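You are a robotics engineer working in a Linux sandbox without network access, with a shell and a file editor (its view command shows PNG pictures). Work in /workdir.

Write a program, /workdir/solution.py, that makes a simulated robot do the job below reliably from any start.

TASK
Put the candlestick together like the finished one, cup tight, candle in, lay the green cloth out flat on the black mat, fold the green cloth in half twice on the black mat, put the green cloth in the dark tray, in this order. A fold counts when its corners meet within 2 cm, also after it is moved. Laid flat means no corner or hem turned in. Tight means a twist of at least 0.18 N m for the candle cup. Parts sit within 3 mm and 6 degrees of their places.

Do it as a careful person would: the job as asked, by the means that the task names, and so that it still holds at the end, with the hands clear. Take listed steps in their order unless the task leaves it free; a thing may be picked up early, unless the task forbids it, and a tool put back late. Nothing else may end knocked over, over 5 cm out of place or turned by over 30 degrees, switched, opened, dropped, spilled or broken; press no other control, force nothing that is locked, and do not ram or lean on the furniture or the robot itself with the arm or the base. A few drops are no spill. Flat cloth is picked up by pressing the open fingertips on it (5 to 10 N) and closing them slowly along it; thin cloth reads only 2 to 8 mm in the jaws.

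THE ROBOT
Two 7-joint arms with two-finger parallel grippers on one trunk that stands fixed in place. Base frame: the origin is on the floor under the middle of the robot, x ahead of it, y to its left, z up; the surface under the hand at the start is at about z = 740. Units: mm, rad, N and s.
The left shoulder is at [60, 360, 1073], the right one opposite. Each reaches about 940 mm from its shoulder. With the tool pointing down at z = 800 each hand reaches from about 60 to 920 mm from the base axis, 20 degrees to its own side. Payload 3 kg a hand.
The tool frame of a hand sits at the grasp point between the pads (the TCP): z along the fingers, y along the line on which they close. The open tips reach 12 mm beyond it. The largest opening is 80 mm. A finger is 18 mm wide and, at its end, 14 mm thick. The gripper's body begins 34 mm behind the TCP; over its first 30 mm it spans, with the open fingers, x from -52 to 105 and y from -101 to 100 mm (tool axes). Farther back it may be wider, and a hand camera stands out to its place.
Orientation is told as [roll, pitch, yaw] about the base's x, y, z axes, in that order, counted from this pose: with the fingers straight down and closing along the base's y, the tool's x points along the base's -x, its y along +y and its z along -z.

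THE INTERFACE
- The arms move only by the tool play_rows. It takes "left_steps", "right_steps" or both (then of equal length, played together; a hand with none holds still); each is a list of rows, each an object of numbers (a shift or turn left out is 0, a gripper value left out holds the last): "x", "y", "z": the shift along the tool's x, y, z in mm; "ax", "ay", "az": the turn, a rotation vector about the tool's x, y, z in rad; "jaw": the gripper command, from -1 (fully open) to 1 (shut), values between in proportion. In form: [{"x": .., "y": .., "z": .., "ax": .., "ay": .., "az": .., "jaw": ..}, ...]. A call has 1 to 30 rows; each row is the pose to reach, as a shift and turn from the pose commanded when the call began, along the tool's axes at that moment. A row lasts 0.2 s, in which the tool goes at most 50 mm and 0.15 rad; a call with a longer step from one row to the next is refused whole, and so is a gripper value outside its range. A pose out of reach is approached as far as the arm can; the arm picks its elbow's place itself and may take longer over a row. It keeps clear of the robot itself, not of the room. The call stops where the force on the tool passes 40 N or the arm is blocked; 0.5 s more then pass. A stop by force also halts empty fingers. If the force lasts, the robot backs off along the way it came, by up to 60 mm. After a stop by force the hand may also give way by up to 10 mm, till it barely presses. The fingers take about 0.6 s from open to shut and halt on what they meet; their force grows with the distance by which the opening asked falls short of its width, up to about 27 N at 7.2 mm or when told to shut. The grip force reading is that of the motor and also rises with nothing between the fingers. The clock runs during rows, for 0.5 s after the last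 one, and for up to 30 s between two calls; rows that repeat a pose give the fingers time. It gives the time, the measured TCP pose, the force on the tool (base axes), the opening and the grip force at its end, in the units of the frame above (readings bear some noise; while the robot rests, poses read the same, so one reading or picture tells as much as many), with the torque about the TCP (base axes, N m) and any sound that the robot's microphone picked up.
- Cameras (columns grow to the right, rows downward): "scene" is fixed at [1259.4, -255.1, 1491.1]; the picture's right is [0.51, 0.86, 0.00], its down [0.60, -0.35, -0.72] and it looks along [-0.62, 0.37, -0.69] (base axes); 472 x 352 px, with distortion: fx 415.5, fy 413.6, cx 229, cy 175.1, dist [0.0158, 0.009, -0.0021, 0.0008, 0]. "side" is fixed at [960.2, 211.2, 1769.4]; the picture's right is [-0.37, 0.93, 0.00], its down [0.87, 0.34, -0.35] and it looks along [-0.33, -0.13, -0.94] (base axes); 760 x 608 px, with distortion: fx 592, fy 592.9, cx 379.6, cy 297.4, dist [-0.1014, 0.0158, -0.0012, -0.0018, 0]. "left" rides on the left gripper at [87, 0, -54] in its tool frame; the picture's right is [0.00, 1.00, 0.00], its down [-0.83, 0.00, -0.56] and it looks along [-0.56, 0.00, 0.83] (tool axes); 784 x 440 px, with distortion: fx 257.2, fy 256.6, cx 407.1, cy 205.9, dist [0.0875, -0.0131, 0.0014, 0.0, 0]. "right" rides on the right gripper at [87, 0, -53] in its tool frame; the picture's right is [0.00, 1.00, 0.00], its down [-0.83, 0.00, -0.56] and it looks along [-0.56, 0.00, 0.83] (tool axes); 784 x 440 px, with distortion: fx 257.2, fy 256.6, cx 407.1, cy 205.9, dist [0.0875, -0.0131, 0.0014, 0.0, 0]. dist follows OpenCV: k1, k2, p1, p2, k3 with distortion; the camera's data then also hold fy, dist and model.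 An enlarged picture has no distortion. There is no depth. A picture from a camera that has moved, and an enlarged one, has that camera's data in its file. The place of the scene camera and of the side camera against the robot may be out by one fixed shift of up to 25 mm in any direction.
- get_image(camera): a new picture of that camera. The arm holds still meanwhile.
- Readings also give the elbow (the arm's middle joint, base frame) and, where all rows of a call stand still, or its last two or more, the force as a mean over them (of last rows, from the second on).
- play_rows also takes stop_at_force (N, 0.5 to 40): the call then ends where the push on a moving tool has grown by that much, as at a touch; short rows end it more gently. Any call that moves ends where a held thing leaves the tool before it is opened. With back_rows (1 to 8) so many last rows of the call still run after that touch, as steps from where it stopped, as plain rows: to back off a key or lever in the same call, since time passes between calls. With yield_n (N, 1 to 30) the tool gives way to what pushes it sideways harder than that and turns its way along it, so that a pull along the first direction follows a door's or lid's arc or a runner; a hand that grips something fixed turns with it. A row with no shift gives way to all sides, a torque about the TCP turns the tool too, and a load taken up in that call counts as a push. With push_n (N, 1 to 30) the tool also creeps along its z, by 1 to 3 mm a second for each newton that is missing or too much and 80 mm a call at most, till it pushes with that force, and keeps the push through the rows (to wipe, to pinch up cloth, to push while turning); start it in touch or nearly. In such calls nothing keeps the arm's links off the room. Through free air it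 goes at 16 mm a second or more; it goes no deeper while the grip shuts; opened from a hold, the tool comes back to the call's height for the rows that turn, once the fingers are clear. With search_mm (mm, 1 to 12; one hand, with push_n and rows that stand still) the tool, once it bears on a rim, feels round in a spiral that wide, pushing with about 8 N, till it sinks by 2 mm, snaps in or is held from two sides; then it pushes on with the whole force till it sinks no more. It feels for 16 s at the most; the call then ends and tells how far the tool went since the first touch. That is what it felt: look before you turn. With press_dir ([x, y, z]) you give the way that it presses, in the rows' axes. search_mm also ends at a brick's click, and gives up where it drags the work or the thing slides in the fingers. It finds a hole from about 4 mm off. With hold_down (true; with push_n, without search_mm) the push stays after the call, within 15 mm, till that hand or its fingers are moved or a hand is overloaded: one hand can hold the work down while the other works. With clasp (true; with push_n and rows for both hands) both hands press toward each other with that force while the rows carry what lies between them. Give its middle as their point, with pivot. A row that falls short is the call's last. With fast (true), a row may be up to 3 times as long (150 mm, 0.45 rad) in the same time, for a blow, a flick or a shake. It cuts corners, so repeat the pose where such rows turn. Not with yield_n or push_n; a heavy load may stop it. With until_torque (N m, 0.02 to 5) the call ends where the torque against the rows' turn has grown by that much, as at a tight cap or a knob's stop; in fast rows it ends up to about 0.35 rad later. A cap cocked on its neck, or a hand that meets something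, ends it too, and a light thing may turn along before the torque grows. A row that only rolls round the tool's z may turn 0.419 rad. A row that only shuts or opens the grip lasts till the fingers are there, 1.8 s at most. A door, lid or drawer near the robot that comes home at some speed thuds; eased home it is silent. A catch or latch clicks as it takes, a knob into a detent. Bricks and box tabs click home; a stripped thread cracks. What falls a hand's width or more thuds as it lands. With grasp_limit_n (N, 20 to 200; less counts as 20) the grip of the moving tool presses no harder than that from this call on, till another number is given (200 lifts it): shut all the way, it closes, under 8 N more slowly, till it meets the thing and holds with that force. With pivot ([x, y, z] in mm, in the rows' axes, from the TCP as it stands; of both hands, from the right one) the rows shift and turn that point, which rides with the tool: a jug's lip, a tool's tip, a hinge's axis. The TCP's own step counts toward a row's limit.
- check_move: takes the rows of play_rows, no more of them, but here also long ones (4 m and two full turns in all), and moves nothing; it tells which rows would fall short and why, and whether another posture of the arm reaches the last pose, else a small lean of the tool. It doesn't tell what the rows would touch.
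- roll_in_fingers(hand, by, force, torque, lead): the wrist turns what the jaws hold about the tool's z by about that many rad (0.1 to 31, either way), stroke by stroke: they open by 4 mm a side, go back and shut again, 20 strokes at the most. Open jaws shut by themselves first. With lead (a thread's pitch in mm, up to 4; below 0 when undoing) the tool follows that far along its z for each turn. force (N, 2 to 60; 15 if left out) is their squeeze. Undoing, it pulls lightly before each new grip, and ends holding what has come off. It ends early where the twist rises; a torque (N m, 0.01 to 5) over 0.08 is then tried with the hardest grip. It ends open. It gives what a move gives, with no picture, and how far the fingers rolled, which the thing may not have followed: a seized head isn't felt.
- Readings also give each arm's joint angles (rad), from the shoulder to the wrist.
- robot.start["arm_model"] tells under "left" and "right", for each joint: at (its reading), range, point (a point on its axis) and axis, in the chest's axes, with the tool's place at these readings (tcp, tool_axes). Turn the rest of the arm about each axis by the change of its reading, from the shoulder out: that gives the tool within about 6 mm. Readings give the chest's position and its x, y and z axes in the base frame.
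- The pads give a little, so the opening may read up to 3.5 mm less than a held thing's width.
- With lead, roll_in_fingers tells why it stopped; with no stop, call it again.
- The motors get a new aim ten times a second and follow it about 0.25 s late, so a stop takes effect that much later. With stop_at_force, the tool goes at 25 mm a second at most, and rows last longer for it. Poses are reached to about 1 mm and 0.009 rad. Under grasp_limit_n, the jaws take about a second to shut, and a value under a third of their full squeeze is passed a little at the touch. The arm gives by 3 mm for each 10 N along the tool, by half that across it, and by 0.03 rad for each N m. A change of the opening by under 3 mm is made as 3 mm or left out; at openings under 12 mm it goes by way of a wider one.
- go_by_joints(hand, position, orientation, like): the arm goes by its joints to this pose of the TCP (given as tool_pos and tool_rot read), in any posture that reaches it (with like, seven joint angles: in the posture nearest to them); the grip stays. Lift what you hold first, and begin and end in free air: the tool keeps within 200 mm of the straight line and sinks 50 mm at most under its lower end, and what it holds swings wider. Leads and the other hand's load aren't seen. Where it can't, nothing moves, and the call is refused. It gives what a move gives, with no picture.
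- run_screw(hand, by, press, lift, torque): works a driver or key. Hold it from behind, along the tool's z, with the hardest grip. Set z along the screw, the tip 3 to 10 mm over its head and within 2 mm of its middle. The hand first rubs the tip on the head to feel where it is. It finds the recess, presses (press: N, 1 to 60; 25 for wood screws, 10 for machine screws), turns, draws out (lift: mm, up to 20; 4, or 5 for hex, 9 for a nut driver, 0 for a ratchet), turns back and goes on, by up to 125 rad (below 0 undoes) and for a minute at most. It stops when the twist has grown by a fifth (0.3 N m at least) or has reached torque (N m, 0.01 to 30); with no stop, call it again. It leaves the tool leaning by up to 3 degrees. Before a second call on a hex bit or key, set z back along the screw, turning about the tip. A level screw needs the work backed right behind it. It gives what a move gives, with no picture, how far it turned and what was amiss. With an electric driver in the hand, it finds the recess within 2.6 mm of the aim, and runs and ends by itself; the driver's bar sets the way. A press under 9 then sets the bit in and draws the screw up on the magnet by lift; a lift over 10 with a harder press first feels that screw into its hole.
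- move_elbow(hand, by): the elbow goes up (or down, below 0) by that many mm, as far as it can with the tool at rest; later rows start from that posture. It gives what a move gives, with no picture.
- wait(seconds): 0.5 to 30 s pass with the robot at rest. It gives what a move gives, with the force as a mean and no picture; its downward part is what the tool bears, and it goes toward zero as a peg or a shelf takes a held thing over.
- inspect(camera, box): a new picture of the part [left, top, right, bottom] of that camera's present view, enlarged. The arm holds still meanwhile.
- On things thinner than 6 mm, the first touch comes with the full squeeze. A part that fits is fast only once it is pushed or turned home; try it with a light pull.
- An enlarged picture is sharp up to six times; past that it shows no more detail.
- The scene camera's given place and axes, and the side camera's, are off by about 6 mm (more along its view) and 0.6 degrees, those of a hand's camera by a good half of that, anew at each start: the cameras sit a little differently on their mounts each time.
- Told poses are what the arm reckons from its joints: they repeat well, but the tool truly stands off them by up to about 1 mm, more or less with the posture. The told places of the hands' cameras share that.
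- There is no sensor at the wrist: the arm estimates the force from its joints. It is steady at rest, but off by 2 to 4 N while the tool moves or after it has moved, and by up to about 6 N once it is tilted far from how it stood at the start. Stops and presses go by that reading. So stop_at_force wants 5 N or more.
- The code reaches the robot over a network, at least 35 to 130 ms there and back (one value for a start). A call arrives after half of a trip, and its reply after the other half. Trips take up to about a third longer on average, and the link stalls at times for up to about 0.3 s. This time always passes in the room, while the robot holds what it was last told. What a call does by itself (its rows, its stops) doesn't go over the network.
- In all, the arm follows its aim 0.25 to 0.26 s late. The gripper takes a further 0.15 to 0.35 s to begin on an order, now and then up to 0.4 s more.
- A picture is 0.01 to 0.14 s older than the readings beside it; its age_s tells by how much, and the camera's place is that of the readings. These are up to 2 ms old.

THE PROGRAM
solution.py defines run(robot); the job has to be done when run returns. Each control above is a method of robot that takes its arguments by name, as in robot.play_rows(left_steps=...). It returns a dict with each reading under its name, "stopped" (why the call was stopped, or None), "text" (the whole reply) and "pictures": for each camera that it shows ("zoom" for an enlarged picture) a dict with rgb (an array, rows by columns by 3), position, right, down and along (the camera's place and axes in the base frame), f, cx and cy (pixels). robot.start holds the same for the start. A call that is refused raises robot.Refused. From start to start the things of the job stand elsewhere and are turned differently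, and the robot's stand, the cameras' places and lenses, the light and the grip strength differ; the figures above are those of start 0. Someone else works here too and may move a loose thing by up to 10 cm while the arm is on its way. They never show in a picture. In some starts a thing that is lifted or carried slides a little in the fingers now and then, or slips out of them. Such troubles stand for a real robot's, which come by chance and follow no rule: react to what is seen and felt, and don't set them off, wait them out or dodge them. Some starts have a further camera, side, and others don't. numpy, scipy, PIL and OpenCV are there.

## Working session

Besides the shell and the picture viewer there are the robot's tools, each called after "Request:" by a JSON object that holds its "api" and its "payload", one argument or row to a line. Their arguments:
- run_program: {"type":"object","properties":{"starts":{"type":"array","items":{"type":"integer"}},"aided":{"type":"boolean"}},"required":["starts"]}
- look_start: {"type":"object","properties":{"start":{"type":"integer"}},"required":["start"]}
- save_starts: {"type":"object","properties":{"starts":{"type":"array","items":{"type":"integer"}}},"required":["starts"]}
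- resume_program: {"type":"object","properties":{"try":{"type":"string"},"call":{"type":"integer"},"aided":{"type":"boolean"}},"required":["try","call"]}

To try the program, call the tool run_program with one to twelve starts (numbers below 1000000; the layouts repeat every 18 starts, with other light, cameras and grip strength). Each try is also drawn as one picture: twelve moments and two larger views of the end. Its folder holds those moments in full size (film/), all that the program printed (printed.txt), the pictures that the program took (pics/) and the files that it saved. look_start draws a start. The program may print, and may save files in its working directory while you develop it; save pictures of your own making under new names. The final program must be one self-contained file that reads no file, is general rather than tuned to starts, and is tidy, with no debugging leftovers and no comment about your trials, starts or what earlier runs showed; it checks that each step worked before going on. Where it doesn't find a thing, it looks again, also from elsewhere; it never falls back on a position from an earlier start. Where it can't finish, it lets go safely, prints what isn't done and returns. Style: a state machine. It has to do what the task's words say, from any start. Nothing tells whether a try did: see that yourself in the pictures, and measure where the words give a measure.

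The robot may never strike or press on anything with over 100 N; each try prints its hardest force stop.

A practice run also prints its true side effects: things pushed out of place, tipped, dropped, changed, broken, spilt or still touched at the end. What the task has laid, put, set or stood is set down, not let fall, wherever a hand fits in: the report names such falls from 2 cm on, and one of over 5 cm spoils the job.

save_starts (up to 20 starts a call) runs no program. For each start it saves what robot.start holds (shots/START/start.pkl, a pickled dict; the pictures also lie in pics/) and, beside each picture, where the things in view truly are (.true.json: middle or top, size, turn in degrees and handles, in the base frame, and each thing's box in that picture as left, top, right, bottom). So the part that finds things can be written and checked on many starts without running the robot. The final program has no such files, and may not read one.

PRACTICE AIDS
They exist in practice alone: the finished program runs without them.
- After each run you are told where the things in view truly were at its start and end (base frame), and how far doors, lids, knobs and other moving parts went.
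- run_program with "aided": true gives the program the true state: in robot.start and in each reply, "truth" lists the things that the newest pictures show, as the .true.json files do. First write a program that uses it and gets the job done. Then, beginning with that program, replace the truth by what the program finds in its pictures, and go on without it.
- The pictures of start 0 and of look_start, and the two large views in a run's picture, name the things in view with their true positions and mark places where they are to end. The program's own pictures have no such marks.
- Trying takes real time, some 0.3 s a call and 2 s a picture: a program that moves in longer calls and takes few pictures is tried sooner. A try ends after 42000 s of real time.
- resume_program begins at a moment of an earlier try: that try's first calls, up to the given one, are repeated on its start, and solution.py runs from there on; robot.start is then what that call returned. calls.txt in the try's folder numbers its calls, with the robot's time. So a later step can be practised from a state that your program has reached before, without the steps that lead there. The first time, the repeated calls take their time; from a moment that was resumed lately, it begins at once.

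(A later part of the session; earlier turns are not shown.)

```bash
cd /workdir; for s in 48 50 54 52 56; do echo == $s; grep -n "STATE fold_second" -A40 runs/045_start$s/log.txt | grep -v KEEP | sed -n '/shut\|nip/,$p' > /dev/null; awk '/STATE fold_second/{c++} c>0' runs/045_start$s/log.txt | grep -E "play_rows" | awk 'NR>=13 && NR<=17' | sed -E 's/ F\[[^]]*\] T\[[^]]*\]//g' | cut -c1-420; done; grep -h "meet the other" runs/045_start*/log.txt | sed -E 's/ F\[[^]]*\] T\[[^]]*\]//g' | cut -c1-500
```

```text
== 48
  #370 play_rows {} t=772.3 rt=4104 |r n4 [649.7, 84.8, 761.9] [-0.001, -0.522, -0.009] w4.2 g39.2
  #371 play_rows {} t=773.1 rt=4112 |r n1 [649.7, 84.8, 761.9] [-0.001, -0.522, -0.009] w4.2 g39.2
  #373 play_rows {} t=776.3 rt=4147 |l n9 [754.1, 83.6, 923.2] [-0.005, -0.102, 3.129] w5.0 g10.1 |r n9 [647.5, 84.7, 922.0] [-0.001, -0.52, -0.011] w4.2 g39.1
  #374 play_rows {} t=781.4 rt=4206 |l n20 [499.2, 176.0, 926.3] [0.002, -0.002, -1.574] w5.0 g10.0 |r n20 [499.2, 69.7, 927.4] [0.003, -0.223, 1.567] w4.2 g38.7
  #375 play_rows {} t=786.1 rt=4252 |l n19 [675.2, 175.6, 783.4] [-0.003, 0.0, -1.569] w5.0 g9.7 |r n19 [686.4, 69.5, 782.6] [0.005, -0.223, 1.569] w4.2 g39.2 >> left hand out of reach, approached as far as the arm can: row 16 (row 16: the arm would meet the other arm; short by 12.0 mm and 0.0 rad)
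== 50
  #180 play_rows {} t=366.7 rt=2326 |r n4 [648.9, 82.6, 762.7] [-0.001, -0.52, 0.007] w4.3 g10.2
  #181 play_rows {} t=367.5 rt=2331 |r n1 [649.0, 82.6, 762.5] [-0.001, -0.52, 0.007] w4.3 g10.9
  #183 play_rows {} t=369.7 rt=2350 |l n8 [753.2, 81.4, 923.0] [0.0, -0.101, -3.136] w1.9 g30.8 |r n8 [643.5, 81.0, 920.8] [-0.002, -0.518, 0.007] w4.3 g10.6
  #184 play_rows {} t=374.3 rt=2392 |l n20 [500.2, 178.1, 927.9] [0.0, 0.002, -1.574] w1.9 g31.2 |r n20 [499.3, 68.9, 926.5] [-0.002, -0.222, 1.572] w4.1 g10.3
  #185 play_rows {} t=378.6 rt=2440 |l n19 [745.1, 177.3, 774.6] [-0.004, 0.002, -1.576] w1.9 g30.9 |r n19 [744.9, 68.6, 774.3] [0.001, -0.223, 1.571] w4.1 g10.3
== 54
  #208 play_rows {} t=447.9 rt=2703 |r n4 [648.0, 82.0, 762.9] [0.0, -0.52, 0.017] w4.9 g11.2
  #209 play_rows {} t=448.7 rt=2710 |r n1 [648.0, 82.0, 762.9] [0.0, -0.52, 0.017] w4.9 g11.1
  #211 play_rows {} t=451.0 rt=2737 |l n8 [753.1, 84.2, 921.8] [0.0, -0.1, -3.121] w5.5 g9.9 |r n8 [643.7, 80.4, 922.1] [0.0, -0.52, 0.017] w4.7 g10.4
  #212 play_rows {} t=456.3 rt=2814 |l n20 [498.9, 182.3, 927.1] [0.007, 0.0, -1.572] w5.5 g10.0 |r n20 [499.5, 72.6, 926.3] [0.004, -0.221, 1.569] w4.7 g10.0
  #213 play_rows {} t=461.6 rt=2900 |l n19 [712.2, 181.4, 778.3] [-0.002, 0.0, -1.576] w5.7 g9.8 |r n19 [726.0, 73.1, 777.4] [0.005, -0.22, 1.569] w4.9 g10.4 >> left hand out of reach, approached as far as the arm can: row 18 (row 18: the arm would meet the other arm; short by 14.0 mm and 0.0 rad)
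== 52
  #270 play_rows {} t=541.8 rt=3218 |r n4 [643.7, 89.5, 762.3] [0.003, -0.522, -0.061] w4.6 g31.9
  #271 play_rows {} t=542.6 rt=3222 |r n1 [643.5, 89.5, 762.3] [0.003, -0.522, -0.061] w4.6 g31.9
  #273 play_rows {} t=545.7 rt=3246 |l n9 [755.9, 82.0, 923.0] [-0.005, -0.103, 3.074] w3.2 g32.0 |r n9 [640.1, 89.9, 921.8] [0.003, -0.52, -0.061] w4.4 g32.0
  #274 play_rows {} t=550.8 rt=3292 |l n20 [500.5, 181.0, 927.7] [-0.002, -0.003, -1.574] w3.2 g32.1 |r n20 [500.2, 66.3, 927.0] [0.002, -0.217, 1.574] w4.2 g31.9
  #275 play_rows {} t=555.3 rt=3335 |l n19 [746.8, 181.5, 773.9] [-0.002, -0.003, -1.576] w3.2 g32.3 |r n19 [746.6, 65.9, 774.0] [0.002, -0.218, 1.569] w4.2 g32.0
== 56
  #116 play_rows {} t=242.0 rt=1478 |r n4 [649.5, 83.3, 762.5] [-0.002, -0.522, 0.007] w3.6 g31.7
  #117 play_rows {} t=242.8 rt=1490 |r n1 [649.5, 83.3, 762.5] [-0.002, -0.522, 0.007] w3.6 g32.6
  #119 play_rows {} t=246.1 rt=1551 |l n8 [751.7, 83.9, 921.7] [0.005, -0.099, -3.131] w4.9 g4.8 |r n8 [646.1, 82.2, 920.8] [0.005, -0.515, 0.005] w3.6 g32.3
  #120 play_rows {} t=250.7 rt=1639 |l n20 [500.8, 175.9, 926.3] [0.002, -0.007, -1.564] w4.9 g4.7 |r n20 [500.2, 69.8, 927.1] [0.002, -0.222, 1.578] w3.6 g32.2
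  #121 play_rows {} t=255.1 rt=1729 |l n19 [746.7, 176.2, 774.2] [-0.002, -0.002, -1.567] w4.9 g4.5 |r n19 [746.6, 70.0, 774.2] [0.004, -0.222, 1.569] w3.6 g32.2
  #375 play_rows {} t=786.1 rt=4252 |l n19 [675.2, 175.6, 783.4] [-0.003, 0.0, -1.569] w5.0 g9.7 |r n19 [686.4, 69.5, 782.6] [0.005, -0.223, 1.569] w4.2 g39.2 >> left hand out of reach, approached as far as the arm can: row 16 (row 16: the arm would meet the other arm; short by 12.0 mm and 0.0 rad)
  #102 play_rows {} t=211.2 rt=1332 |l n10 [819.9, 221.6, 1059.5] [0.026, 0.038, -2.571] w44.1 g0.0 >> left hand out of reach, approached as far as the arm can: row 10 (row 10: the arm would meet the other arm; short by 11.0 mm and 0.035 rad)
  #103 play_rows {} t=215.1 rt=1345 |l n8 [829.5, 214.5, 777.7] [0.007, 0.002, -2.599] w44.1 g0.0 |r n8 [689.9, 97.0, 768.1] [0.0, -0.004, 0.798] w43.4 g0.1 >> left hand out of reach, approached as far as the arm can: row 8 (row 8: the arm would meet the other arm; short by 10.0 mm and 0.0 rad)
  #181 check_move {} t=395.6 rt=2521 >> left hand would fall short: row 7 (row 7: the arm would meet the other arm; short by 49.0 mm and 0.017 rad; no clear posture reaches the last pose from here; it does with the tool turned by [-0.122, -0.227, 0.0] rad about the base axes)
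  #182 check_move {} t=395.6 rt=2523 >> left hand would fall short: row 5 (row 5: the arm would meet the other arm; short by 55.0 mm and 0.017 rad; no clear posture reaches the last pose from here; it does with the tool turned by [-0.122, -0.227, 0.0] rad about the base axes)
  #183 check_move {} t=395.6 rt=2525 >> left hand would fall short: row 6, 7, 8 (row 6: the arm would meet the other arm; short by 58.0 mm and 0.0 rad; no clear posture reaches the last pose from here; it does with the tool turned by [-0.262, 0.0, 0.0] rad about the base axes)
  #184 check_move {} t=395.6 rt=2527 >> left hand would fall short: row 4, 5, 6 (row 4: the arm would meet the other arm; short by 58.0 mm and 0.0 rad; no clear posture reaches the last pose from here; it does with the tool turned by [-0.262, 0.0, 0.0] rad about the base axes)
  #185 check_move {} t=395.6 rt=2529 >> left hand would fall short: row 7 (row 7: the arm would meet the other arm; short by 49.0 mm and 0.017 rad; another posture of the arm reaches the last pose)
  #186 check_move {} t=395.6 rt=2531 >> left hand would fall short: row 5 (row 5: the arm would meet the other arm; short by 47.0 mm and 0.017 rad; another posture of the arm reaches the last pose)
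  #187 check_move {} t=395.6 rt=2533 >> left hand would fall short: row 7, 8 (row 7: the arm would meet the other arm; short by 58.0 mm and 0.017 rad; no clear posture reaches the last pose from here; it does with the tool turned by [-0.105, -0.244, 0.0] rad about the base axes)
  #188 check_move {} t=395.6 rt=2536 >> left hand would fall short: row 5, 6, 7 (row 5: the arm would meet the other arm; short by 58.0 mm and 0.017 rad; no clear posture reaches the last pose from here; it does with the tool turned by [-0.244, -0.105, 0.0] rad about the base axes)
  #210 check_move {} t=441.7 rt=2837 >> left hand would fall short: row 7, 8, 9 (row 7: the arm would meet the other arm; short by 131.0 mm and 0.192 rad; no clear posture reaches the last pose from here; it does with the tool turned by [-0.192, -0.192, 0.0] rad about the base axes)
  #228 check_move {} t=475.5 rt=2999 >> left hand would fall short: row 5, 6 (row 5: the arm would meet the other arm; short by 81.0 mm and 0.035 rad; no clear posture reaches the last pose from here; it does with the tool turned by [-0.384, 0.349, 0.0] rad about the base axes)
  #257 check_move {} t=517.2 rt=3216 >> left hand would fall short: row 6 (row 6: the arm would meet the other arm; short by 33.0 mm and 0.017 rad; no clear posture reaches the last pose from here; it does with the tool turned by [-0.052, -0.262, 0.0] rad about the base axes)
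  #463 play_rows {} t=936.6 rt=5040 |l n19 [721.8, 176.8, 777.8] [0.0, 0.003, -1.569] w3.0 g31.2 |r n19 [725.7, 69.5, 776.7] [0.003, -0.222, 1.574] w4.3 g30.9 >> left hand out of reach, approached as far as the arm can: row 18 (row 18: the arm would meet the other arm; short by 4.0 mm and 0.0 rad)
  #64 check_move {} t=124.9 rt=718 >> left hand would fall short: row 7, 8 (row 7: the arm would meet the other arm; short by 88.0 mm and 0.07 rad; no clear posture reaches the last pose from here; it does with the tool turned by [0.0, -0.262, 0.0] rad about the base axes)
  #255 check_move {} t=526.4 rt=3284 >> left hand would fall short: row 5, 6, 7, 8 (row 5: the arm would meet the other arm; short by 108.0 mm and 0.0 rad; no clear posture reaches the last pose from here; it does with the tool turned by [-0.244, -0.07, 0.0] rad about the base axes) / right hand would fall short: row 8 (row 8: the arm would meet the other arm; short by 325.0 mm and 1.134 rad; another posture of the arm reaches the last 
  #256 check_move {} t=526.4 rt=3286 >> left hand would fall short: row 5, 6, 7, 8 (row 5: the arm would meet the other arm; short by 76.0 mm and 0.0 rad; no clear posture reaches the last pose from here; it does with the tool turned by [-0.419, 0.314, 0.0] rad about the base axes)
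  #257 check_move {} t=526.4 rt=3287 >> left hand would fall short: row 6, 7, 8 (row 6: the arm would meet the other arm; short by 60.0 mm and 0.0 rad; no clear posture reaches the last pose from here; it does with the tool turned by [-0.157, -0.209, 0.0] rad about the base axes)
  #258 check_move {} t=526.4 rt=3288 >> left hand would fall short: row 4, 5, 6 (row 4: the arm would meet the other arm; short by 60.0 mm and 0.0 rad; no clear posture reaches the last pose from here; it does with the tool turned by [-0.157, -0.209, 0.0] rad about the base axes)
  #262 play_rows {} t=534.2 rt=3301 |l n8 [795.4, 207.5, 1059.5] [-0.004, 0.0, -2.433] w44.1 g0.1 >> left hand out of reach, approached as far as the arm can: row 8 (row 8: the arm would meet the other arm; short by 9.0 mm and 0.017 rad)
  #317 check_move {} t=664.0 rt=3919 >> left hand would fall short: row 5 (row 5: the arm would meet the other arm; short by 10.0 mm and 0.0 rad; no clear posture reaches the last pose from here; it does with the tool turned by [-0.157, -0.209, 0.0] rad about the base axes)
  #125 check_move {} t=257.4 rt=1788 >> left hand would fall short: row 6 (row 6: the arm would meet the other arm; short by 134.0 mm and 0.157 rad; no clear posture reaches the last pose from here; it does with the tool turned by [0.157, -0.209, 0.0] rad about the base axes) / right hand would fall short: row 6 (row 6: the arm would meet the other arm; short by 35.0 mm and 0.0 rad; another posture of the arm reaches the last pose)
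  #126 check_move {} t=257.4 rt=1791 >> left hand would fall short: row 6 (row 6: the arm would meet the other arm; short by 186.0 mm and 0.175 rad; no clear posture reaches the last pose from here; it does with the tool turned by [0.157, -0.209, 0.0] rad about the base axes)
  #127 check_move {} t=257.4 rt=1798 >> left hand would fall short: row 8 (row 8: the arm would meet the other arm; short by 121.0 mm and 0.209 rad; no clear posture reaches the last pose from here; it does with the tool turned by [-0.035, -0.262, 0.0] rad about the base axes) / right hand would fall short: row 8 (row 8: the arm would meet the other arm; short by 81.0 mm and 0.0 rad; another posture of the arm reaches the last pose)
  #128 check_move {} t=257.4 rt=1805 >> left hand would fall short: row 8 (row 8: the arm would meet the other arm; short by 177.0 mm and 0.262 rad; no clear posture reaches the last pose from here; it does with the tool turned by [-0.035, -0.262, 0.0] rad about the base axes) / right hand would fall short: row 8 (row 8: the arm would meet the other arm; short by 81.0 mm and 0.0 rad; another posture of the arm reaches the last pose)
  #129 check_move {} t=257.4 rt=1809 >> left hand would fall short: row 5, 6 (row 5: the arm would meet the other arm; short by 11.0 mm and 0.0 rad; no clear posture reaches the last pose from here; it does with the tool turned by [0.157, -0.209, 0.0] rad about the base axes) / right hand would fall short: row 6 (row 6: the arm would meet the other arm; short by 102.0 mm and 0.017 rad; another posture of the arm reaches the last pose)
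  #130 check_move {} t=257.4 rt=1813 >> left hand would fall short: row 5, 6, 7, 8 (row 5: joint 1 at its end (1 is at the shoulder); short by 11.0 mm and 0.0 rad; no clear posture reaches the last pose from here; it does with the tool turned by [-0.017, -0.262, 0.0] rad about the base axes) / right hand would fall short: row 8 (row 8: the arm would meet the other arm; short by 305.0 mm and 0.82 rad; another posture of the arm reaches t
  #265 check_move {} t=535.0 rt=3180 >> right hand would fall short: row 1 (row 1: the arm would meet the other arm; short by 3.0 mm and 0.0 rad; another posture of the arm reaches the last pose)
  #272 check_move {} t=561.5 rt=3540 >> left hand would fall short: row 5, 6, 7, 8 (row 5: the arm would meet the other arm; short by 78.0 mm and 0.035 rad; no clear posture reaches the last pose from here; it does with the tool turned by [-0.175, -0.192, 0.0] rad about the base axes)
  #83 check_move {} t=183.5 rt=1259 >> left hand would fall short: row 6, 8 (row 6: the arm would meet the other arm; short by 12.0 mm and 0.0 rad; no clear posture reaches the last pose from here; it does with the tool turned by [-0.227, -0.14, 0.0] rad about the base axes)
  #84 check_move {} t=183.5 rt=1261 >> left hand would fall short: row 6, 8 (row 6: the arm would meet the other arm; short by 12.0 mm and 0.0 rad; no clear posture reaches the last pose from here; it does with the tool turned by [-0.07, -0.244, 0.0] rad about the base axes)
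  #213 play_rows {} t=461.6 rt=2900 |l n19 [712.2, 181.4, 778.3] [-0.002, 0.0, -1.576] w5.7 g9.8 |r n19 [726.0, 73.1, 777.4] [0.005, -0.22, 1.569] w4.9 g10.4 >> left hand out of reach, approached as far as the arm can: row 18 (row 18: the arm would meet the other arm; short by 14.0 mm and 0.0 rad)
  #271 check_move {} t=590.4 rt=3486 >> left hand would fall short: row 7, 8, 9 (row 7: the arm would meet the other arm; short by 81.0 mm and 0.0 rad; no clear posture reaches the last pose from here; it does with the tool turned by [-0.262, 0.052, 0.0] rad about the base axes)
  #258 play_rows {} t=545.6 rt=3299 |l n2 [853.5, 242.2, 762.4] [0.0, 0.1, -2.438] w2.8 g5.0 |r n2 [717.9, 119.0, 757.5] [0.002, -0.153, 0.701] w3.4 g3.9 >> right hand out of reach, approached as far as the arm can: row 1 (row 1: the arm would meet the other arm; short by 11.0 mm and 0.0 rad)
  #63 check_move {} t=126.0 rt=690 >> left hand would fall short: row 3, 4, 6 (row 3: the arm would meet the other arm; short by 21.0 mm and 0.0 rad; no clear posture reaches the last pose from here; it does with the tool turned by [-0.436, -0.297, 0.0] rad about the base axes)
  #64 check_move {} t=126.0 rt=694 >> left hand would fall short: row 5, 6 (row 5: the arm would meet the other arm; short by 70.0 mm and 0.0 rad; no clear posture reaches the last pose from here; it does with the tool turned by [-0.506, 0.087, 0.0] rad about the base axes) / right hand would fall short: row 6 (row 6: the arm would meet the other arm; short by 205.0 mm and 0.052 rad; another posture of the arm reaches the last pose)
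  #345 check_move {} t=726.9 rt=4304 >> left hand would fall short: row 6 (row 6: the arm would meet the other arm; short by 27.0 mm and 0.0 rad; no clear posture reaches the last pose from here; it does with the tool turned by [-0.192, -0.175, 0.0] rad about the base axes)
  #346 check_move {} t=726.9 rt=4305 >> left hand would fall short: row 5, 7 (row 5: the arm would meet the other arm; short by 32.0 mm and 0.0 rad; no clear posture reaches the last pose from here; it does with the tool turned by [-0.192, -0.175, 0.0] rad about the base axes)
  #347 check_move {} t=726.9 rt=4307 >> left hand would fall short: row 7, 8, 9 (row 7: the arm would meet the other arm; short by 30.0 mm and 0.0 rad; no clear posture reaches the last pose from here; it does with the tool turned by [-0.192, -0.175, 0.0] rad about the base axes)
  #142 play_rows {} t=313.0 rt=2095 |r n4 [638.7, 79.6, 922.0] [-0.002, -0.52, 0.044] w0.0 g20.2 >> right hand out of reach, approached as far as the arm can: row 1 (row 1: the arm would meet the other arm; short by 28.0 mm and 0.0 rad)
  #224 check_move {} t=499.1 rt=3231 >> left hand would fall short: row 6, 7 (row 6: the arm would meet the other arm; short by 154.0 mm and 0.07 rad; no clear posture reaches the last pose from here; it does with the tool turned by [-0.017, -0.262, 0.0] rad about the base axes) / right hand would fall short: row 7 (row 7: the arm would meet the other arm; short by 191.0 mm and 0.175 rad; another posture of the arm reaches the last pose
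```

```bash
cd /workdir; grep -n "SETBACK" -B4 runs/045_start49/log.txt | sed -E 's/ T\[[^]]*\]//g' | cut -c1-420 | head -20; sed -n '/^class Pose/,/^class View/p' src/10_geometry.py
```

```text
153-> pinch
154-  #101 play_rows {} t=206.9 rt=1321 |r n11 [690.0, 96.0, 1060.2] [-0.014, -0.051, 0.799] F[-0.1, 0.1, 1.6] w43.4 g0.0
155-  #102 play_rows {} t=211.2 rt=1332 |l n10 [819.9, 221.6, 1059.5] [0.026, 0.038, -2.571] F[0.7, -1.6, 2.6] w44.1 g0.0 >> left hand out of reach, approached as far as the arm can: row 10 (row 10: the arm would meet the other arm; short by 11.0 mm and 0.035 rad)
156-  #103 play_rows {} t=215.1 rt=1345 |l n8 [829.5, 214.5, 777.7] [0.007, 0.002, -2.599] F[0.0, -2.0, 2.0] w44.1 g0.0 |r n8 [689.9, 97.0, 768.1] [0.0, -0.004, 0.798] F[-0.8, 0.0, 1.7] w43.4 g0.1 >> left hand out of reach, approached as far as the arm can: row 8 (row 8: the arm would meet the other arm; short by 10.0 mm and 0.0 rad)
157:SETBACK spread the way down to the cloth was blocked 
--
457-  #294 play_rows {} t=619.3 rt=3651 |l n2 [903.9, 208.9, 761.9] [-0.002, 0.398, 3.003] F[1.4, -1.9, 2.3] w0.0 g22.7 |r n2 [818.7, -32.5, 761.2] [0.0, -0.253, 0.973] F[-0.2, -0.5, 2.4] w3.5 g4.0
458-  #295 play_rows {} t=620.7 rt=3660 |l n1 [903.7, 208.6, 761.8] [-0.002, 0.398, 3.003] F[0.9, 0.0, 2.8] w56.0 g0.0 |r n1 [818.6, -32.7, 760.7] [0.0, -0.253, 0.973] F[0.4, -0.5, 1.5] w55.6 g0.1
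459-  #296 play_rows {} t=622.3 rt=3666 |l n5 [904.4, 209.2, 815.8] [-0.002, 0.396, 3.004] F[-0.4, -2.0, 0.3] w56.0 g0.1 |r n5 [817.9, -31.8, 814.7] [0.0, -0.251, 0.971] F[0.0, 0.1, 2.1] w55.6 g0.0
460-  #297 play_rows {} t=624.4 rt=3669 |l n7 [900.3, 210.2, 1059.4] [-0.002, 0.396, 3.004] F[0.9, -1.7, 2.0] w56.0 g0.0 |r n7 [810.2, -36.3, 1060.8] [0.0, -0.253, 0.971] F[1.0, -1.3, 3.0] w55.6 g0.0
461:SETBACK spread the fingers closed on nothing 
class Pose:
    """A tool pose: the TCP, the yaw (not wrapped) and the lean, a level vector toward which the fingers point."""

    def __init__(self, point, yaw=0.0, lean=(0.0, 0.0)):
        self.point = np.array(point, float)
        self.yaw = float(yaw)
        self.lean = np.array(lean, float)
        self.axes = lean_turn(self.lean) @ Rotation.from_euler("z", self.yaw).as_matrix() @ FINGERS_DOWN

    @classmethod
    def from_axes(cls, point, axes, yaw_near):
        lean = unit(axes[:2, 2]) * math.atan2(norm(axes[:2, 2]), -axes[2, 2])
        upright = lean_turn(lean).T @ axes @ FINGERS_DOWN
        return cls(point, yaw_near + wrap(angle_of(upright[:2, 0]) - yaw_near), lean)

    def to(self, point):
        return Pose(point, self.yaw, self.lean)

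    def moved(self, shift):
        return self.to(self.point + shift)

    def at_height(self, z):
        return self.to(at(self.point, z))

    def turned(self, angle):
        return Pose(self.point, self.yaw + angle, self.lean)

    def swung(self, angle):
        """Turned about the vertical, lean and all."""
        return Pose(self.point, self.yaw + angle, norm(self.lean) * way(angle_of(self.lean) + angle))

    def blend(self, other, share):
        pairs = ((self.point, other.point), (self.yaw, other.yaw), (self.lean, other.lean))
        return Pose(*(a + share * (b - a) for a, b in pairs))

    def angle_to(self, other):
        return abs(other.yaw - self.yaw) + norm(other.lean - self.lean)

    def place(self, points):
        """Tool coordinates to base coordinates."""
        return self.point + np.asarray(points) @ self.axes.T


def heading(hand, point):
    return angle_of(np.asarray(point)[:2] - SHOULDER[hand][:2])


def wrist_of(hand, pose):
    along = pose.axes[:, 2]
    back = pose.point - WRIST_BACK * along
    home = SHOULDER[hand] - back
    return back + WRIST_ASIDE * unit(home - (home @ along) * along)


def reach_left(hand, pose):
    """How much farther the arm could stretch in this pose."""
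    return ARM_SPAN - norm(wrist_of(hand, pose) - SHOULDER[hand])


def yaw_allowed(hand, pose):
    low, high = YAW_RANGE[hand]
    return low <= pose.yaw - heading(hand, pose.point) <= high


def drawn_in(hand, pose, spare=4.0):
    """The pose, moved level toward the shoulder as far as the reach demands."""
    inward = at(-3.0 * way(heading(hand, pose.point)), 0.0)
    nearer = (pose.moved(count * inward) for count in range(100))
    return next((pose for pose in nearer if reach_left(hand, pose) >= spare), pose)


def within_reach(hand, point, yaw, spare=8.0, most=0.7):
    """The pose at this point that leans outward no more than the reach demands, or None."""
    for tilt in np.arange(0.0, most + 1e-6, 0.025):
        pose = Pose(point, yaw, tilt * way(heading(hand, point)))
        if reach_left(hand, pose) >= spare:
            return pose
    return None


class View:
```

```bash
cd /workdir; cat src/40_parts.py; cat dev/stick1.py | head -70; ls runs/021_start15 runs/021_start15/pics | head -80 | tr '\n' ' '
```

```text
# ---------------------------------------------------------------------------------------------------------------
# Seeing the candlestick's parts
# ---------------------------------------------------------------------------------------------------------------

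def ramp(values, low, high):
    return np.clip((values - low) / (high - low), 0.0, 1.0)


def brass(view):
    """From 0 to 1: yellower than the table, or a highlight."""
    green_share, blue_share, brightness = view.tint
    return np.maximum(ramp(blue_share, 0.86, 0.6), ramp(green_share, 1.04, 1.09) * ramp(brightness, 1.3, 1.55))


def wax(view):
    green_share, blue_share, _ = view.tint
    return ramp(green_share, 0.8, 0.45) * ramp(blue_share, 0.65, 0.82)


@functools.lru_cache(maxsize=40)
def blurred(colour, view, pixels):
    return cv2.GaussianBlur(colour(view), (0, 0), pixels)


@dataclass(frozen=True)
class Part:
    """A turned part."""
    name: str
    profile: tuple  # (height, radius) from the bottom up
    grip: float  # the TCP's height over the part's bottom
    width: float  # between the fingers
    falls: tuple = ()  # the tilts at which it may come to rest after a fall
    waist: tuple = ()  # the grip and the width when it has fallen
    slack: float = 0.0  # set down so much short of a quarter turn, it still rocks upright
    colour: object = brass

    @property
    def height(self):
        return self.profile[-1][0]

    @property
    def radius(self):
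        return max(radius for _, radius in self.profile)

    @property
    def reversible(self):
        return self.profile[0][1] == self.profile[-1][1]


ON_SIDE, UPSIDE_DOWN = math.pi / 2, math.pi
FOOT = Part("foot", ((0, 46), (5, 46), (12, 36), (24, 12), (28, 12)), 122.0, 6.0)
BALL = Part("ball", ((0, 9), (3, 13.5), (8, 17), (13, 18), (18, 17), (23, 13.5), (26, 9)), 17.0, 35.0,
            (ON_SIDE - 0.15,), (16.0, 35.0), 0.4)
STEM = Part("stem", ((0, 12), (4, 12), (8, 8), (42, 8), (46, 12), (50, 12)), 47.0, 23.5,
            (ON_SIDE,), (28.0, 16.0), 0.16)
COLLAR = Part("collar", ((0, 9), (3, 14.5), (13, 14.5), (16, 9)), 15.0, 28.5, (ON_SIDE,), (14.0, 28.5), 0.5)
PAN = Part("drip pan", ((0, 10.5), (5, 14), (10.5, 27), (17, 27)), 16.0, 52.5, (UPSIDE_DOWN,), (11.5, 52.5), 0.16)
CUP = Part("cup", ((0, 8), (3, 8), (11.5, 14), (29, 13.2), (36.3, 15.5)), 28.0, 29.0,
           (ON_SIDE - 0.06, UPSIDE_DOWN), (23.0, 28.0), 0.22)
CANDLE = Part("candle", ((0, 10.5), (90, 10.5), (94, 5)), 80.0, 21.0, (ON_SIDE,), (68.0, 21.0), 0.04, wax)
PARTS = (FOOT, BALL, STEM, COLLAR, PAN, CUP, CANDLE)
ROD_RADIUS, ROD_TOP, WICK_TOP = 3.0, 141.0, 100.0


def rings(profile, count):
    circle = np.array([way(angle) for angle in np.linspace(0, 2 * math.pi, count, endpoint=False)])
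    return np.array([at(radius * circle, float(height)) for height, radius in profile])


class Stance:
    """How a part rests: the spot under its middle, and its lean, a level vector toward which its bottom points."""

    def __init__(self, part, spot, lean=(0.0, 0.0)):
        self.part, self.spot, self.lean = part, np.array(spot, float), np.array(lean, float)
        self.place, self.tilt = self.spot[:2], norm(self.lean)
        self.turn = lean_turn(self.lean)
        shape = rings(part.profile, 24) @ self.turn.T
        self.base = self.spot - at(self.turn[:2, 2] * part.height / 2, shape[..., 2].min())
        self.points = self.base + shape

    def on_axis(self, height):
        return self.base + height * self.turn[:, 2]

    def swung(self, angle):
        return Stance(self.part, self.spot, self.tilt * way(angle_of(self.lean) + angle))


def silhouette(view, stance):
    """Points on the outline of a part as a camera sees it, counted from its spot, and which way is out at each."""
    profile = stance.part.profile
    points = rings(profile, 72)
    outward = at(rings([(0, 1)], 72)[0], 0.0)
    closed_profile = np.array([(profile[0][0], 0.0), *profile, (profile[-1][0], 0.0)], float)
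    rise, spread = np.diff(closed_profile, axis=0).T
    normals = rise[:, None, None] * outward - spread[:, None, None] * UP
    eye = (view.position - stance.base) @ stance.turn
    facing = (normals * (eye - points[[0, *range(len(points))]])).sum(-1)
    round_about = np.cross(UP, outward)
    marks = [(points[i, k], round_about[k], unit(normals[i, k]) + unit(normals[i + 1, k]))
             for i, k in zip(*np.nonzero(facing[:-1] * facing[1:] < 0))
             if k % max(1, round(25.0 / profile[i][1])) == 0]
    for i, k in zip(*np.nonzero((facing * np.roll(facing, -1, 1))[1:-1] < 0)):
        low, high = points[i, k], points[i + 1, k]
        marks += [(low + share * (high - low), high - low, normals[i + 1, k])
                  for share in np.arange(1.0, norm(high - low), 3.0) / norm(high - low)]
    edge, tangents, hints = map(np.array, zip(*marks))
    out = np.cross(tangents, eye - edge)
    out *= (np.sign((out * hints).sum(1)) / np.linalg.norm(out, axis=1))[:, None]
    edge, out, points = stance.base + edge @ stance.turn.T, out @ stance.turn.T, stance.base + points @ stance.turn.T
    mask = np.zeros(view.rgb.shape[:2], np.uint8)
    for pair in zip(points, points[1:]):
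        view.paint(mask, np.concatenate(pair))
    clear = max(1.0, 2.0 * norm(eye) / view.focal[0])
    outer = view.sample((edge + clear * out)[None], mask)[0] < 0.5
    return edge[outer] - stance.spot, out[outer]


def agreement(view, colour, outline, spots, blur):
    """For each of these spots: how well the picture's colour edges follow the outline, up to 1; None if unseen."""
    offsets, out = outline
    shown = view.sees(spots.mean(0) + offsets, 4)
    if shown.sum() < max(8, 0.5 * len(shown)):
        return None
    pixel = norm(view.position - spots[0]) / view.focal[0]
    gap = max(blur, 1.3 * pixel)
    smooth = blurred(colour, view, round(0.5 * gap / pixel, 1))
    points = spots[:, None] + offsets[shown]
    return (view.sample(points - gap * out[shown], smooth) - view.sample(points + gap * out[shown], smooth)).mean(1)


def locate(views, stance, reach):
    """How well a part fits the pictures (up to 1) and where, looked for up to reach from where it is guessed."""
    lattice = at(np.array(list(itertools.product(range(-4, 5), repeat=2)), float), 0.0)
    outlines = [(view, silhouette(view, stance)) for view in views if view.sees(stance.spot + 5.0 * UP)]
    spot, step = stance.spot, reach / 4
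    while step > 0.06:
        spots = spot + step * lattice
        scores = [agreement(view, stance.part.colour, outline, spots, max(step, 0.8)) for view, outline in outlines]
        scores = [score for score in scores if score is not None]
        if not scores:
            return 0.0, stance
        mean = np.mean(scores, 0)
        spot, step = spots[np.argmax(mean)], step / 3
    return float(mean.max()), Stance(stance.part, spot, stance.lean)


def best_fit(views, stances, reach):
    return max((locate(views, stance, reach) for stance in stances), key=lambda fitted: fitted[0])


def locate_lying(views, stance, reach):
    """Like locate, for a part on its side that may point any way."""
    step = min(0.35, 14.0 / stance.part.height)
    fit, stance = best_fit(views, [stance.swung(angle) for angle in np.arange(0.0, 2 * math.pi, step)], reach)
    for step in (step / 3, step / 8):
        fit, stance = best_fit(views, [stance.swung(angle) for angle in (-step, 0.0, step, math.pi)], 2.0)
    return fit, stance


def locate_any_way_up(views, part, spot, reach):
    """Like locate, for a part that may have fallen over."""
    fits = [(locate if tilt in (0.0, UPSIDE_DOWN) else locate_lying)(views, Stance(part, spot, (tilt, 0.0)), reach)
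            for tilt in (0.0, *part.falls)]
    return max(fits, key=lambda fitted: fitted[0])


def thickest(grid, mask, z):
    """The spots where a mask is thicker than round about, the thickest first."""
    depth = ndimage.gaussian_filter(ndimage.distance_transform_edt(mask), 1.0)
    peaks = (depth == ndimage.maximum_filter(depth, 11)) & (depth > 2.0)
    return list(at(grid.xy[peaks][np.argsort(-depth[peaks])], z))


def find_parts(views, parts, table_z):
    """The stances of these parts within the right hand's reach; those not seen are left out."""
    grid = Grid((500, -750), (1050, 450), 2.0)
    points = at(grid.xy, table_z + 9.0)
    shown = np.array([view.sees(points) for view in views])
    near = np.linalg.norm(grid.xy - SHOULDER["right"][:2], axis=-1) < 940.0
    found = {}
    for colour in (brass, wax):
        wanted = [part for part in parts if part.colour is colour]
        votes = np.array([view.sample(points, closed(colour(view) > 0.6, 2)) for view in views]) * shown
        solid = ndimage.binary_fill_holes((votes.sum(0) > np.maximum(0.7 * shown.sum(0), 1.5)) & near)
        spots = thickest(grid, solid, table_z)[:14]
        fits = [[locate(views, Stance(part, spot), 6.0) for spot in spots] for part in wanted]
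        scores = np.array([[fit for fit, _ in row] for row in fits], ndmin=2)
        found.update({wanted[i]: fits[i][k][1] for i, k in zip(*linear_sum_assignment(scores, maximize=True))
                      if scores[i, k] > 0.58})
        while missing := [part for part in wanted if part not in found]:
            for stance in found.values():
                solid &= KDTree(filled(stance.points.reshape(-1, 3), 3.0)[:, :2]).query(grid.xy, 1, 0, 2, 4.0)[0] > 4.0
            spots = [at(grid.xy[patch].mean(0), table_z) for patch in patches(opened(solid, 2))[:4]]
            spots += [spot for spot in thickest(grid, solid, table_z)[:3]
                      if all(norm(spot - other) > 6.0 for other in spots)]
            fit, stance = max((locate_any_way_up(views, part, spot, 6.0) for part in missing for spot in spots),
                              key=lambda fitted: fitted[0], default=(0.0, None))
            if fit < 0.42:
                break
            found[stance.part] = stance
    return found
NAMES={'foot':'candlestick foot','ball':'brass ball','stem':'brass stem','collar':'brass collar','drip pan':'drip pan','cup':'candle cup','candle':'red candle'}
def watch_stick(spy,w):
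    global locate,locate_any_way_up
    def wrapfit(inner):
        def spied(views,*a):
            r=inner(views,*a); w.last=r; return r
        return spied
    locate=wrapfit(locate); locate_any_way_up=wrapfit(locate_any_way_up)
    sight=w.sight
    def s2(part,reach,*a):
        g=w.stances[part].place
        try: return sight(part,reach,*a)
        finally:
            f,st=w.last; b=st.place; t=spy.truth.get(NAMES[part.name],{})
            log('SIGHT',spy.n,part.name,len(w.stack),f'z{w.hand.point[2]:.0f} yaw{w.hand.yaw:.2f} fit {f:.2f} at {b[0]:.2f} {b[1]:.2f} moved {b[0]-g[0]:.2f} {b[1]-g[1]:.2f} lean {st.tilt:.2f} {angle_of(st.lean):.2f} truth',t.get('centre'),t.get('tilt'),t.get('yaw'))
    w.sight=s2
    for n in ('pick','set_down','lower','true_up_camera','find','turn_cup'):
        def g(*a,n=n,f=getattr(w,n),**k):
            log('>',n,getattr(a[0],'name','') if a else ''); r=f(*a,**k)
            log('<',n,f't={spy.clock}',(r.pose.point,round(r.pose.yaw,2),r.pose.lean,r.opening,'room',round(r.room,1),'right',round(norm(r.righting),2),'w',w.width) if n=='pick' else '',
                round(w.bottom(),1) if n=='lower' else '',(r,round(w.screwed,2),round(w.hand.point[2],1)) if n=='turn_cup' else '',
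                ' '.join(f"{p.name}{s.place}"+(f'L{s.tilt:.2f},{angle_of(s.lean):.2f}' if s.tilt else '') for p,s in w.stances.items()) if n=='find' else ''); return r
        setattr(w,n,g)
def begin(spy,b,w):
    for p,st in b.survey().items(): w.note(p,st.place,st.lean)
    log('mat',b.mat,{h:np.r_[e[:3],e[3:]*1000] for h,e in b.arms.camera_error.items()}); log('table',b.table_z,b.tray,'t',spy.clock)
def do(w,steps,most=6):
    fails=0; lost=False
    while steps and fails<most:
        try:
            if lost: w.put_back(); w.find(); lost=False
            steps[0](); steps.pop(0)
        except Setback as e:
            fails+=1; log('SETBACK',e); print('SETBACK',e); lost=True
    return not steps
def all_steps(w): return [w.stand_foot]+[lambda p=p:w.thread(p) for p in (BALL,STEM,COLLAR,PAN)]+[w.set_on_cup,w.tighten_cup,w.put_in_candle]
def side_look(b,w):
    p=w.stances[FOOT].place; b.cruise('right',Pose(at(p+[30,200],1060),-1.45),width=80); b.arms.zoom('right',at(p,740)+rings([(0,60),(260,30)],8)); b.arms.look('right')
runs/021_start15: calls.txt film film.png log.txt pics printed.txt solution.py top_01.png top_02.png top_03.png top_04.png top_05.png top_06.png top_07.png top_08.png top_09.png top_10.png top_11.png top_12.png top_13.png top_14.png top_15.png top_16.png top_17.png top_18.png top_19.png top_20.png top_21.png top_22.png top_23.png top_24.png top_25.png top_26.png top_27.png top_28.png top_29.png top_30.png top_31.png top_32.png top_33.png top_34.png top_35.png top_36.png top_37.png top_38.png top_39.png top_40.png top_41.png  runs/021_start15/pics: 000_left.json 000_left.png 000_right.json 000_right.png 000_scene.json 000_scene.png 000_side.json 000_side.png 002_left.json 002_left.png 003_right.json 003_right.png 008_left.json 008_left.png 012_left.json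 012_left.png 021_right.json 021_right.png 024_right.json 024_right.png 026_right.json 026_right.png 029_right.json 029_right.png 031_right.json 031_right.png 035_right.json 035_right.png 037_right.json 
```

```bash
cd /workdir; grep -n -E "^> lower|^< lower|^< pick|SETBACK|SIGHT.* foot [45]" runs/021_start15/log.txt | cut -c1-200 | head -50; awk '/> lower cup/{c++} c==1' runs/021_start15/log.txt | head -42 | sed -E 's/ T\[[^]]*\]//g' | cut -c1-260
```

```text
50:< pick t=61.8 (array([ 795.5, -170.8,  862. ]), 1.51, array([0., 0.]), 26.0, 'room', 30.0, 'right', 0.0, 'w', 6.0)   
83:< pick t=91.9 (array([ 636.2, -135.3,  757. ]), -1.43, array([0., 0.]), 55.0, 'room', 25.1, 'right', 0.0, 'w', 35.5)   
84:> lower 
92:< lower t=100.7  92.8  
109:< pick t=114.5 (array([ 693.2, -191.1,  787. ]), -1.37, array([0., 0.]), 43.5, 'room', 30.0, 'right', 0.0, 'w', 23.0)   
110:> lower 
121:< lower t=126.2  63.0  
139:< pick t=148.9 (array([ 884.9, -150.2,  756.1]), 3.19, array([0.4, 0. ]), 48.5, 'room', 18.7, 'right', 0.0, 'w', 28.3)   
163:< pick t=171.8 (array([ 740.4, -184.9,  755. ]), 3.55, array([0., 0.]), 48.5, 'room', 15.1, 'right', 0.0, 'w', 27.4)   
164:> lower 
176:< lower t=183.5  104.1  
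193:< pick t=196.9 (array([ 608.1, -246. ,  756. ]), 3.33, array([0., 0.]), 72.5, 'room', 25.4, 'right', 0.0, 'w', 53.3)   
194:> lower 
202:< lower t=203.6  120.2  
222:< pick t=222.1 (array([ 742. , -301.5,  768. ]), 2.2, array([0., 0.]), 49.0, 'room', 15.0, 'right', 0.0, 'w', 30.7)   
224:> lower 
227:SIGHT 164 foot 4 z955 yaw3.29 fit 0.65 at 611.88 -392.37 moved 0.26 -0.26 lean 0.00 0.00 truth [611.0, -392.0, 810.0] 0 -79.0
231:SIGHT 167 foot 4 z919 yaw3.29 fit 0.65 at 611.72 -392.54 moved -0.17 -0.17 lean 0.00 0.00 truth [611.0, -392.0, 810.0] 0 -79.0
240:SETBACK set_on_cup the cup did not go in 
245:SETBACK find_parts the right hand was stopped 
250:SETBACK find_parts the right hand was stopped 
255:SETBACK find_parts the right hand was stopped 
260:SETBACK find_parts the cup slipped out of the fingers 
315:SIGHT 233 foot 5 z955 yaw3.48 fit 0.65 at 757.24 -267.15 moved 0.91 0.52 lean 0.00 0.00 truth [756.0, -266.0, 810.0] 0 -64.0
329:SIGHT 244 foot 5 z955 yaw3.48 fit 0.67 at 758.80 -266.63 moved 1.56 0.52 lean 0.00 0.00 truth [758.0, -266.0, 810.0] 0 -66.0
343:SIGHT 255 foot 5 z955 yaw3.48 fit 0.70 at 759.70 -267.02 moved 0.91 -0.39 lean 0.00 0.00 truth [759.0, -266.0, 810.0] 0 -68.0
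360:SIGHT 269 foot 5 z955 yaw3.48 fit 0.76 at 760.74 -266.89 moved 1.04 0.13 lean 0.00 0.00 truth [760.0, -266.0, 810.0] 0 -68.0
377:SIGHT 283 foot 5 z955 yaw3.48 fit 0.76 at 762.94 -267.28 moved 2.20 -0.39 lean 0.00 0.00 truth [762.0, -266.0, 810.0] 0 -72.0
392:SIGHT 295 foot 5 z955 yaw3.48 fit 0.76 at 764.24 -266.50 moved 1.30 0.78 lean 0.00 0.00 truth [763.0, -266.0, 810.0] 0 -73.0
439:< pick t=483.9 (array([ 925.7, -193.7,  820. ]), 2.88, array([ 0.6, -0.2]), 41.0, 'room', 2.4, 'right', 0.0, 'w', 20.6)   
463:< pick t=507.3 (array([ 719.1, -174.1,  820. ]), 2.89, array([0., 0.]), 41.0, 'room', 16.3, 'right', 0.0, 'w', 20.9)   
464:> lower 
467:SIGHT 341 foot 5 z1007 yaw2.89 fit 0.69 at 767.61 -267.02 moved 3.37 -0.52 lean 0.00 0.00 truth [767.0, -266.0, 810.0] 0 -85.0
470:SIGHT 343 foot 5 z997 yaw2.89 fit 0.70 at 767.44 -266.69 moved -0.17 0.33 lean 0.00 0.00 truth [767.0, -266.0, 810.0] 0 -85.0
472:< lower t=513.6  144.9  
```

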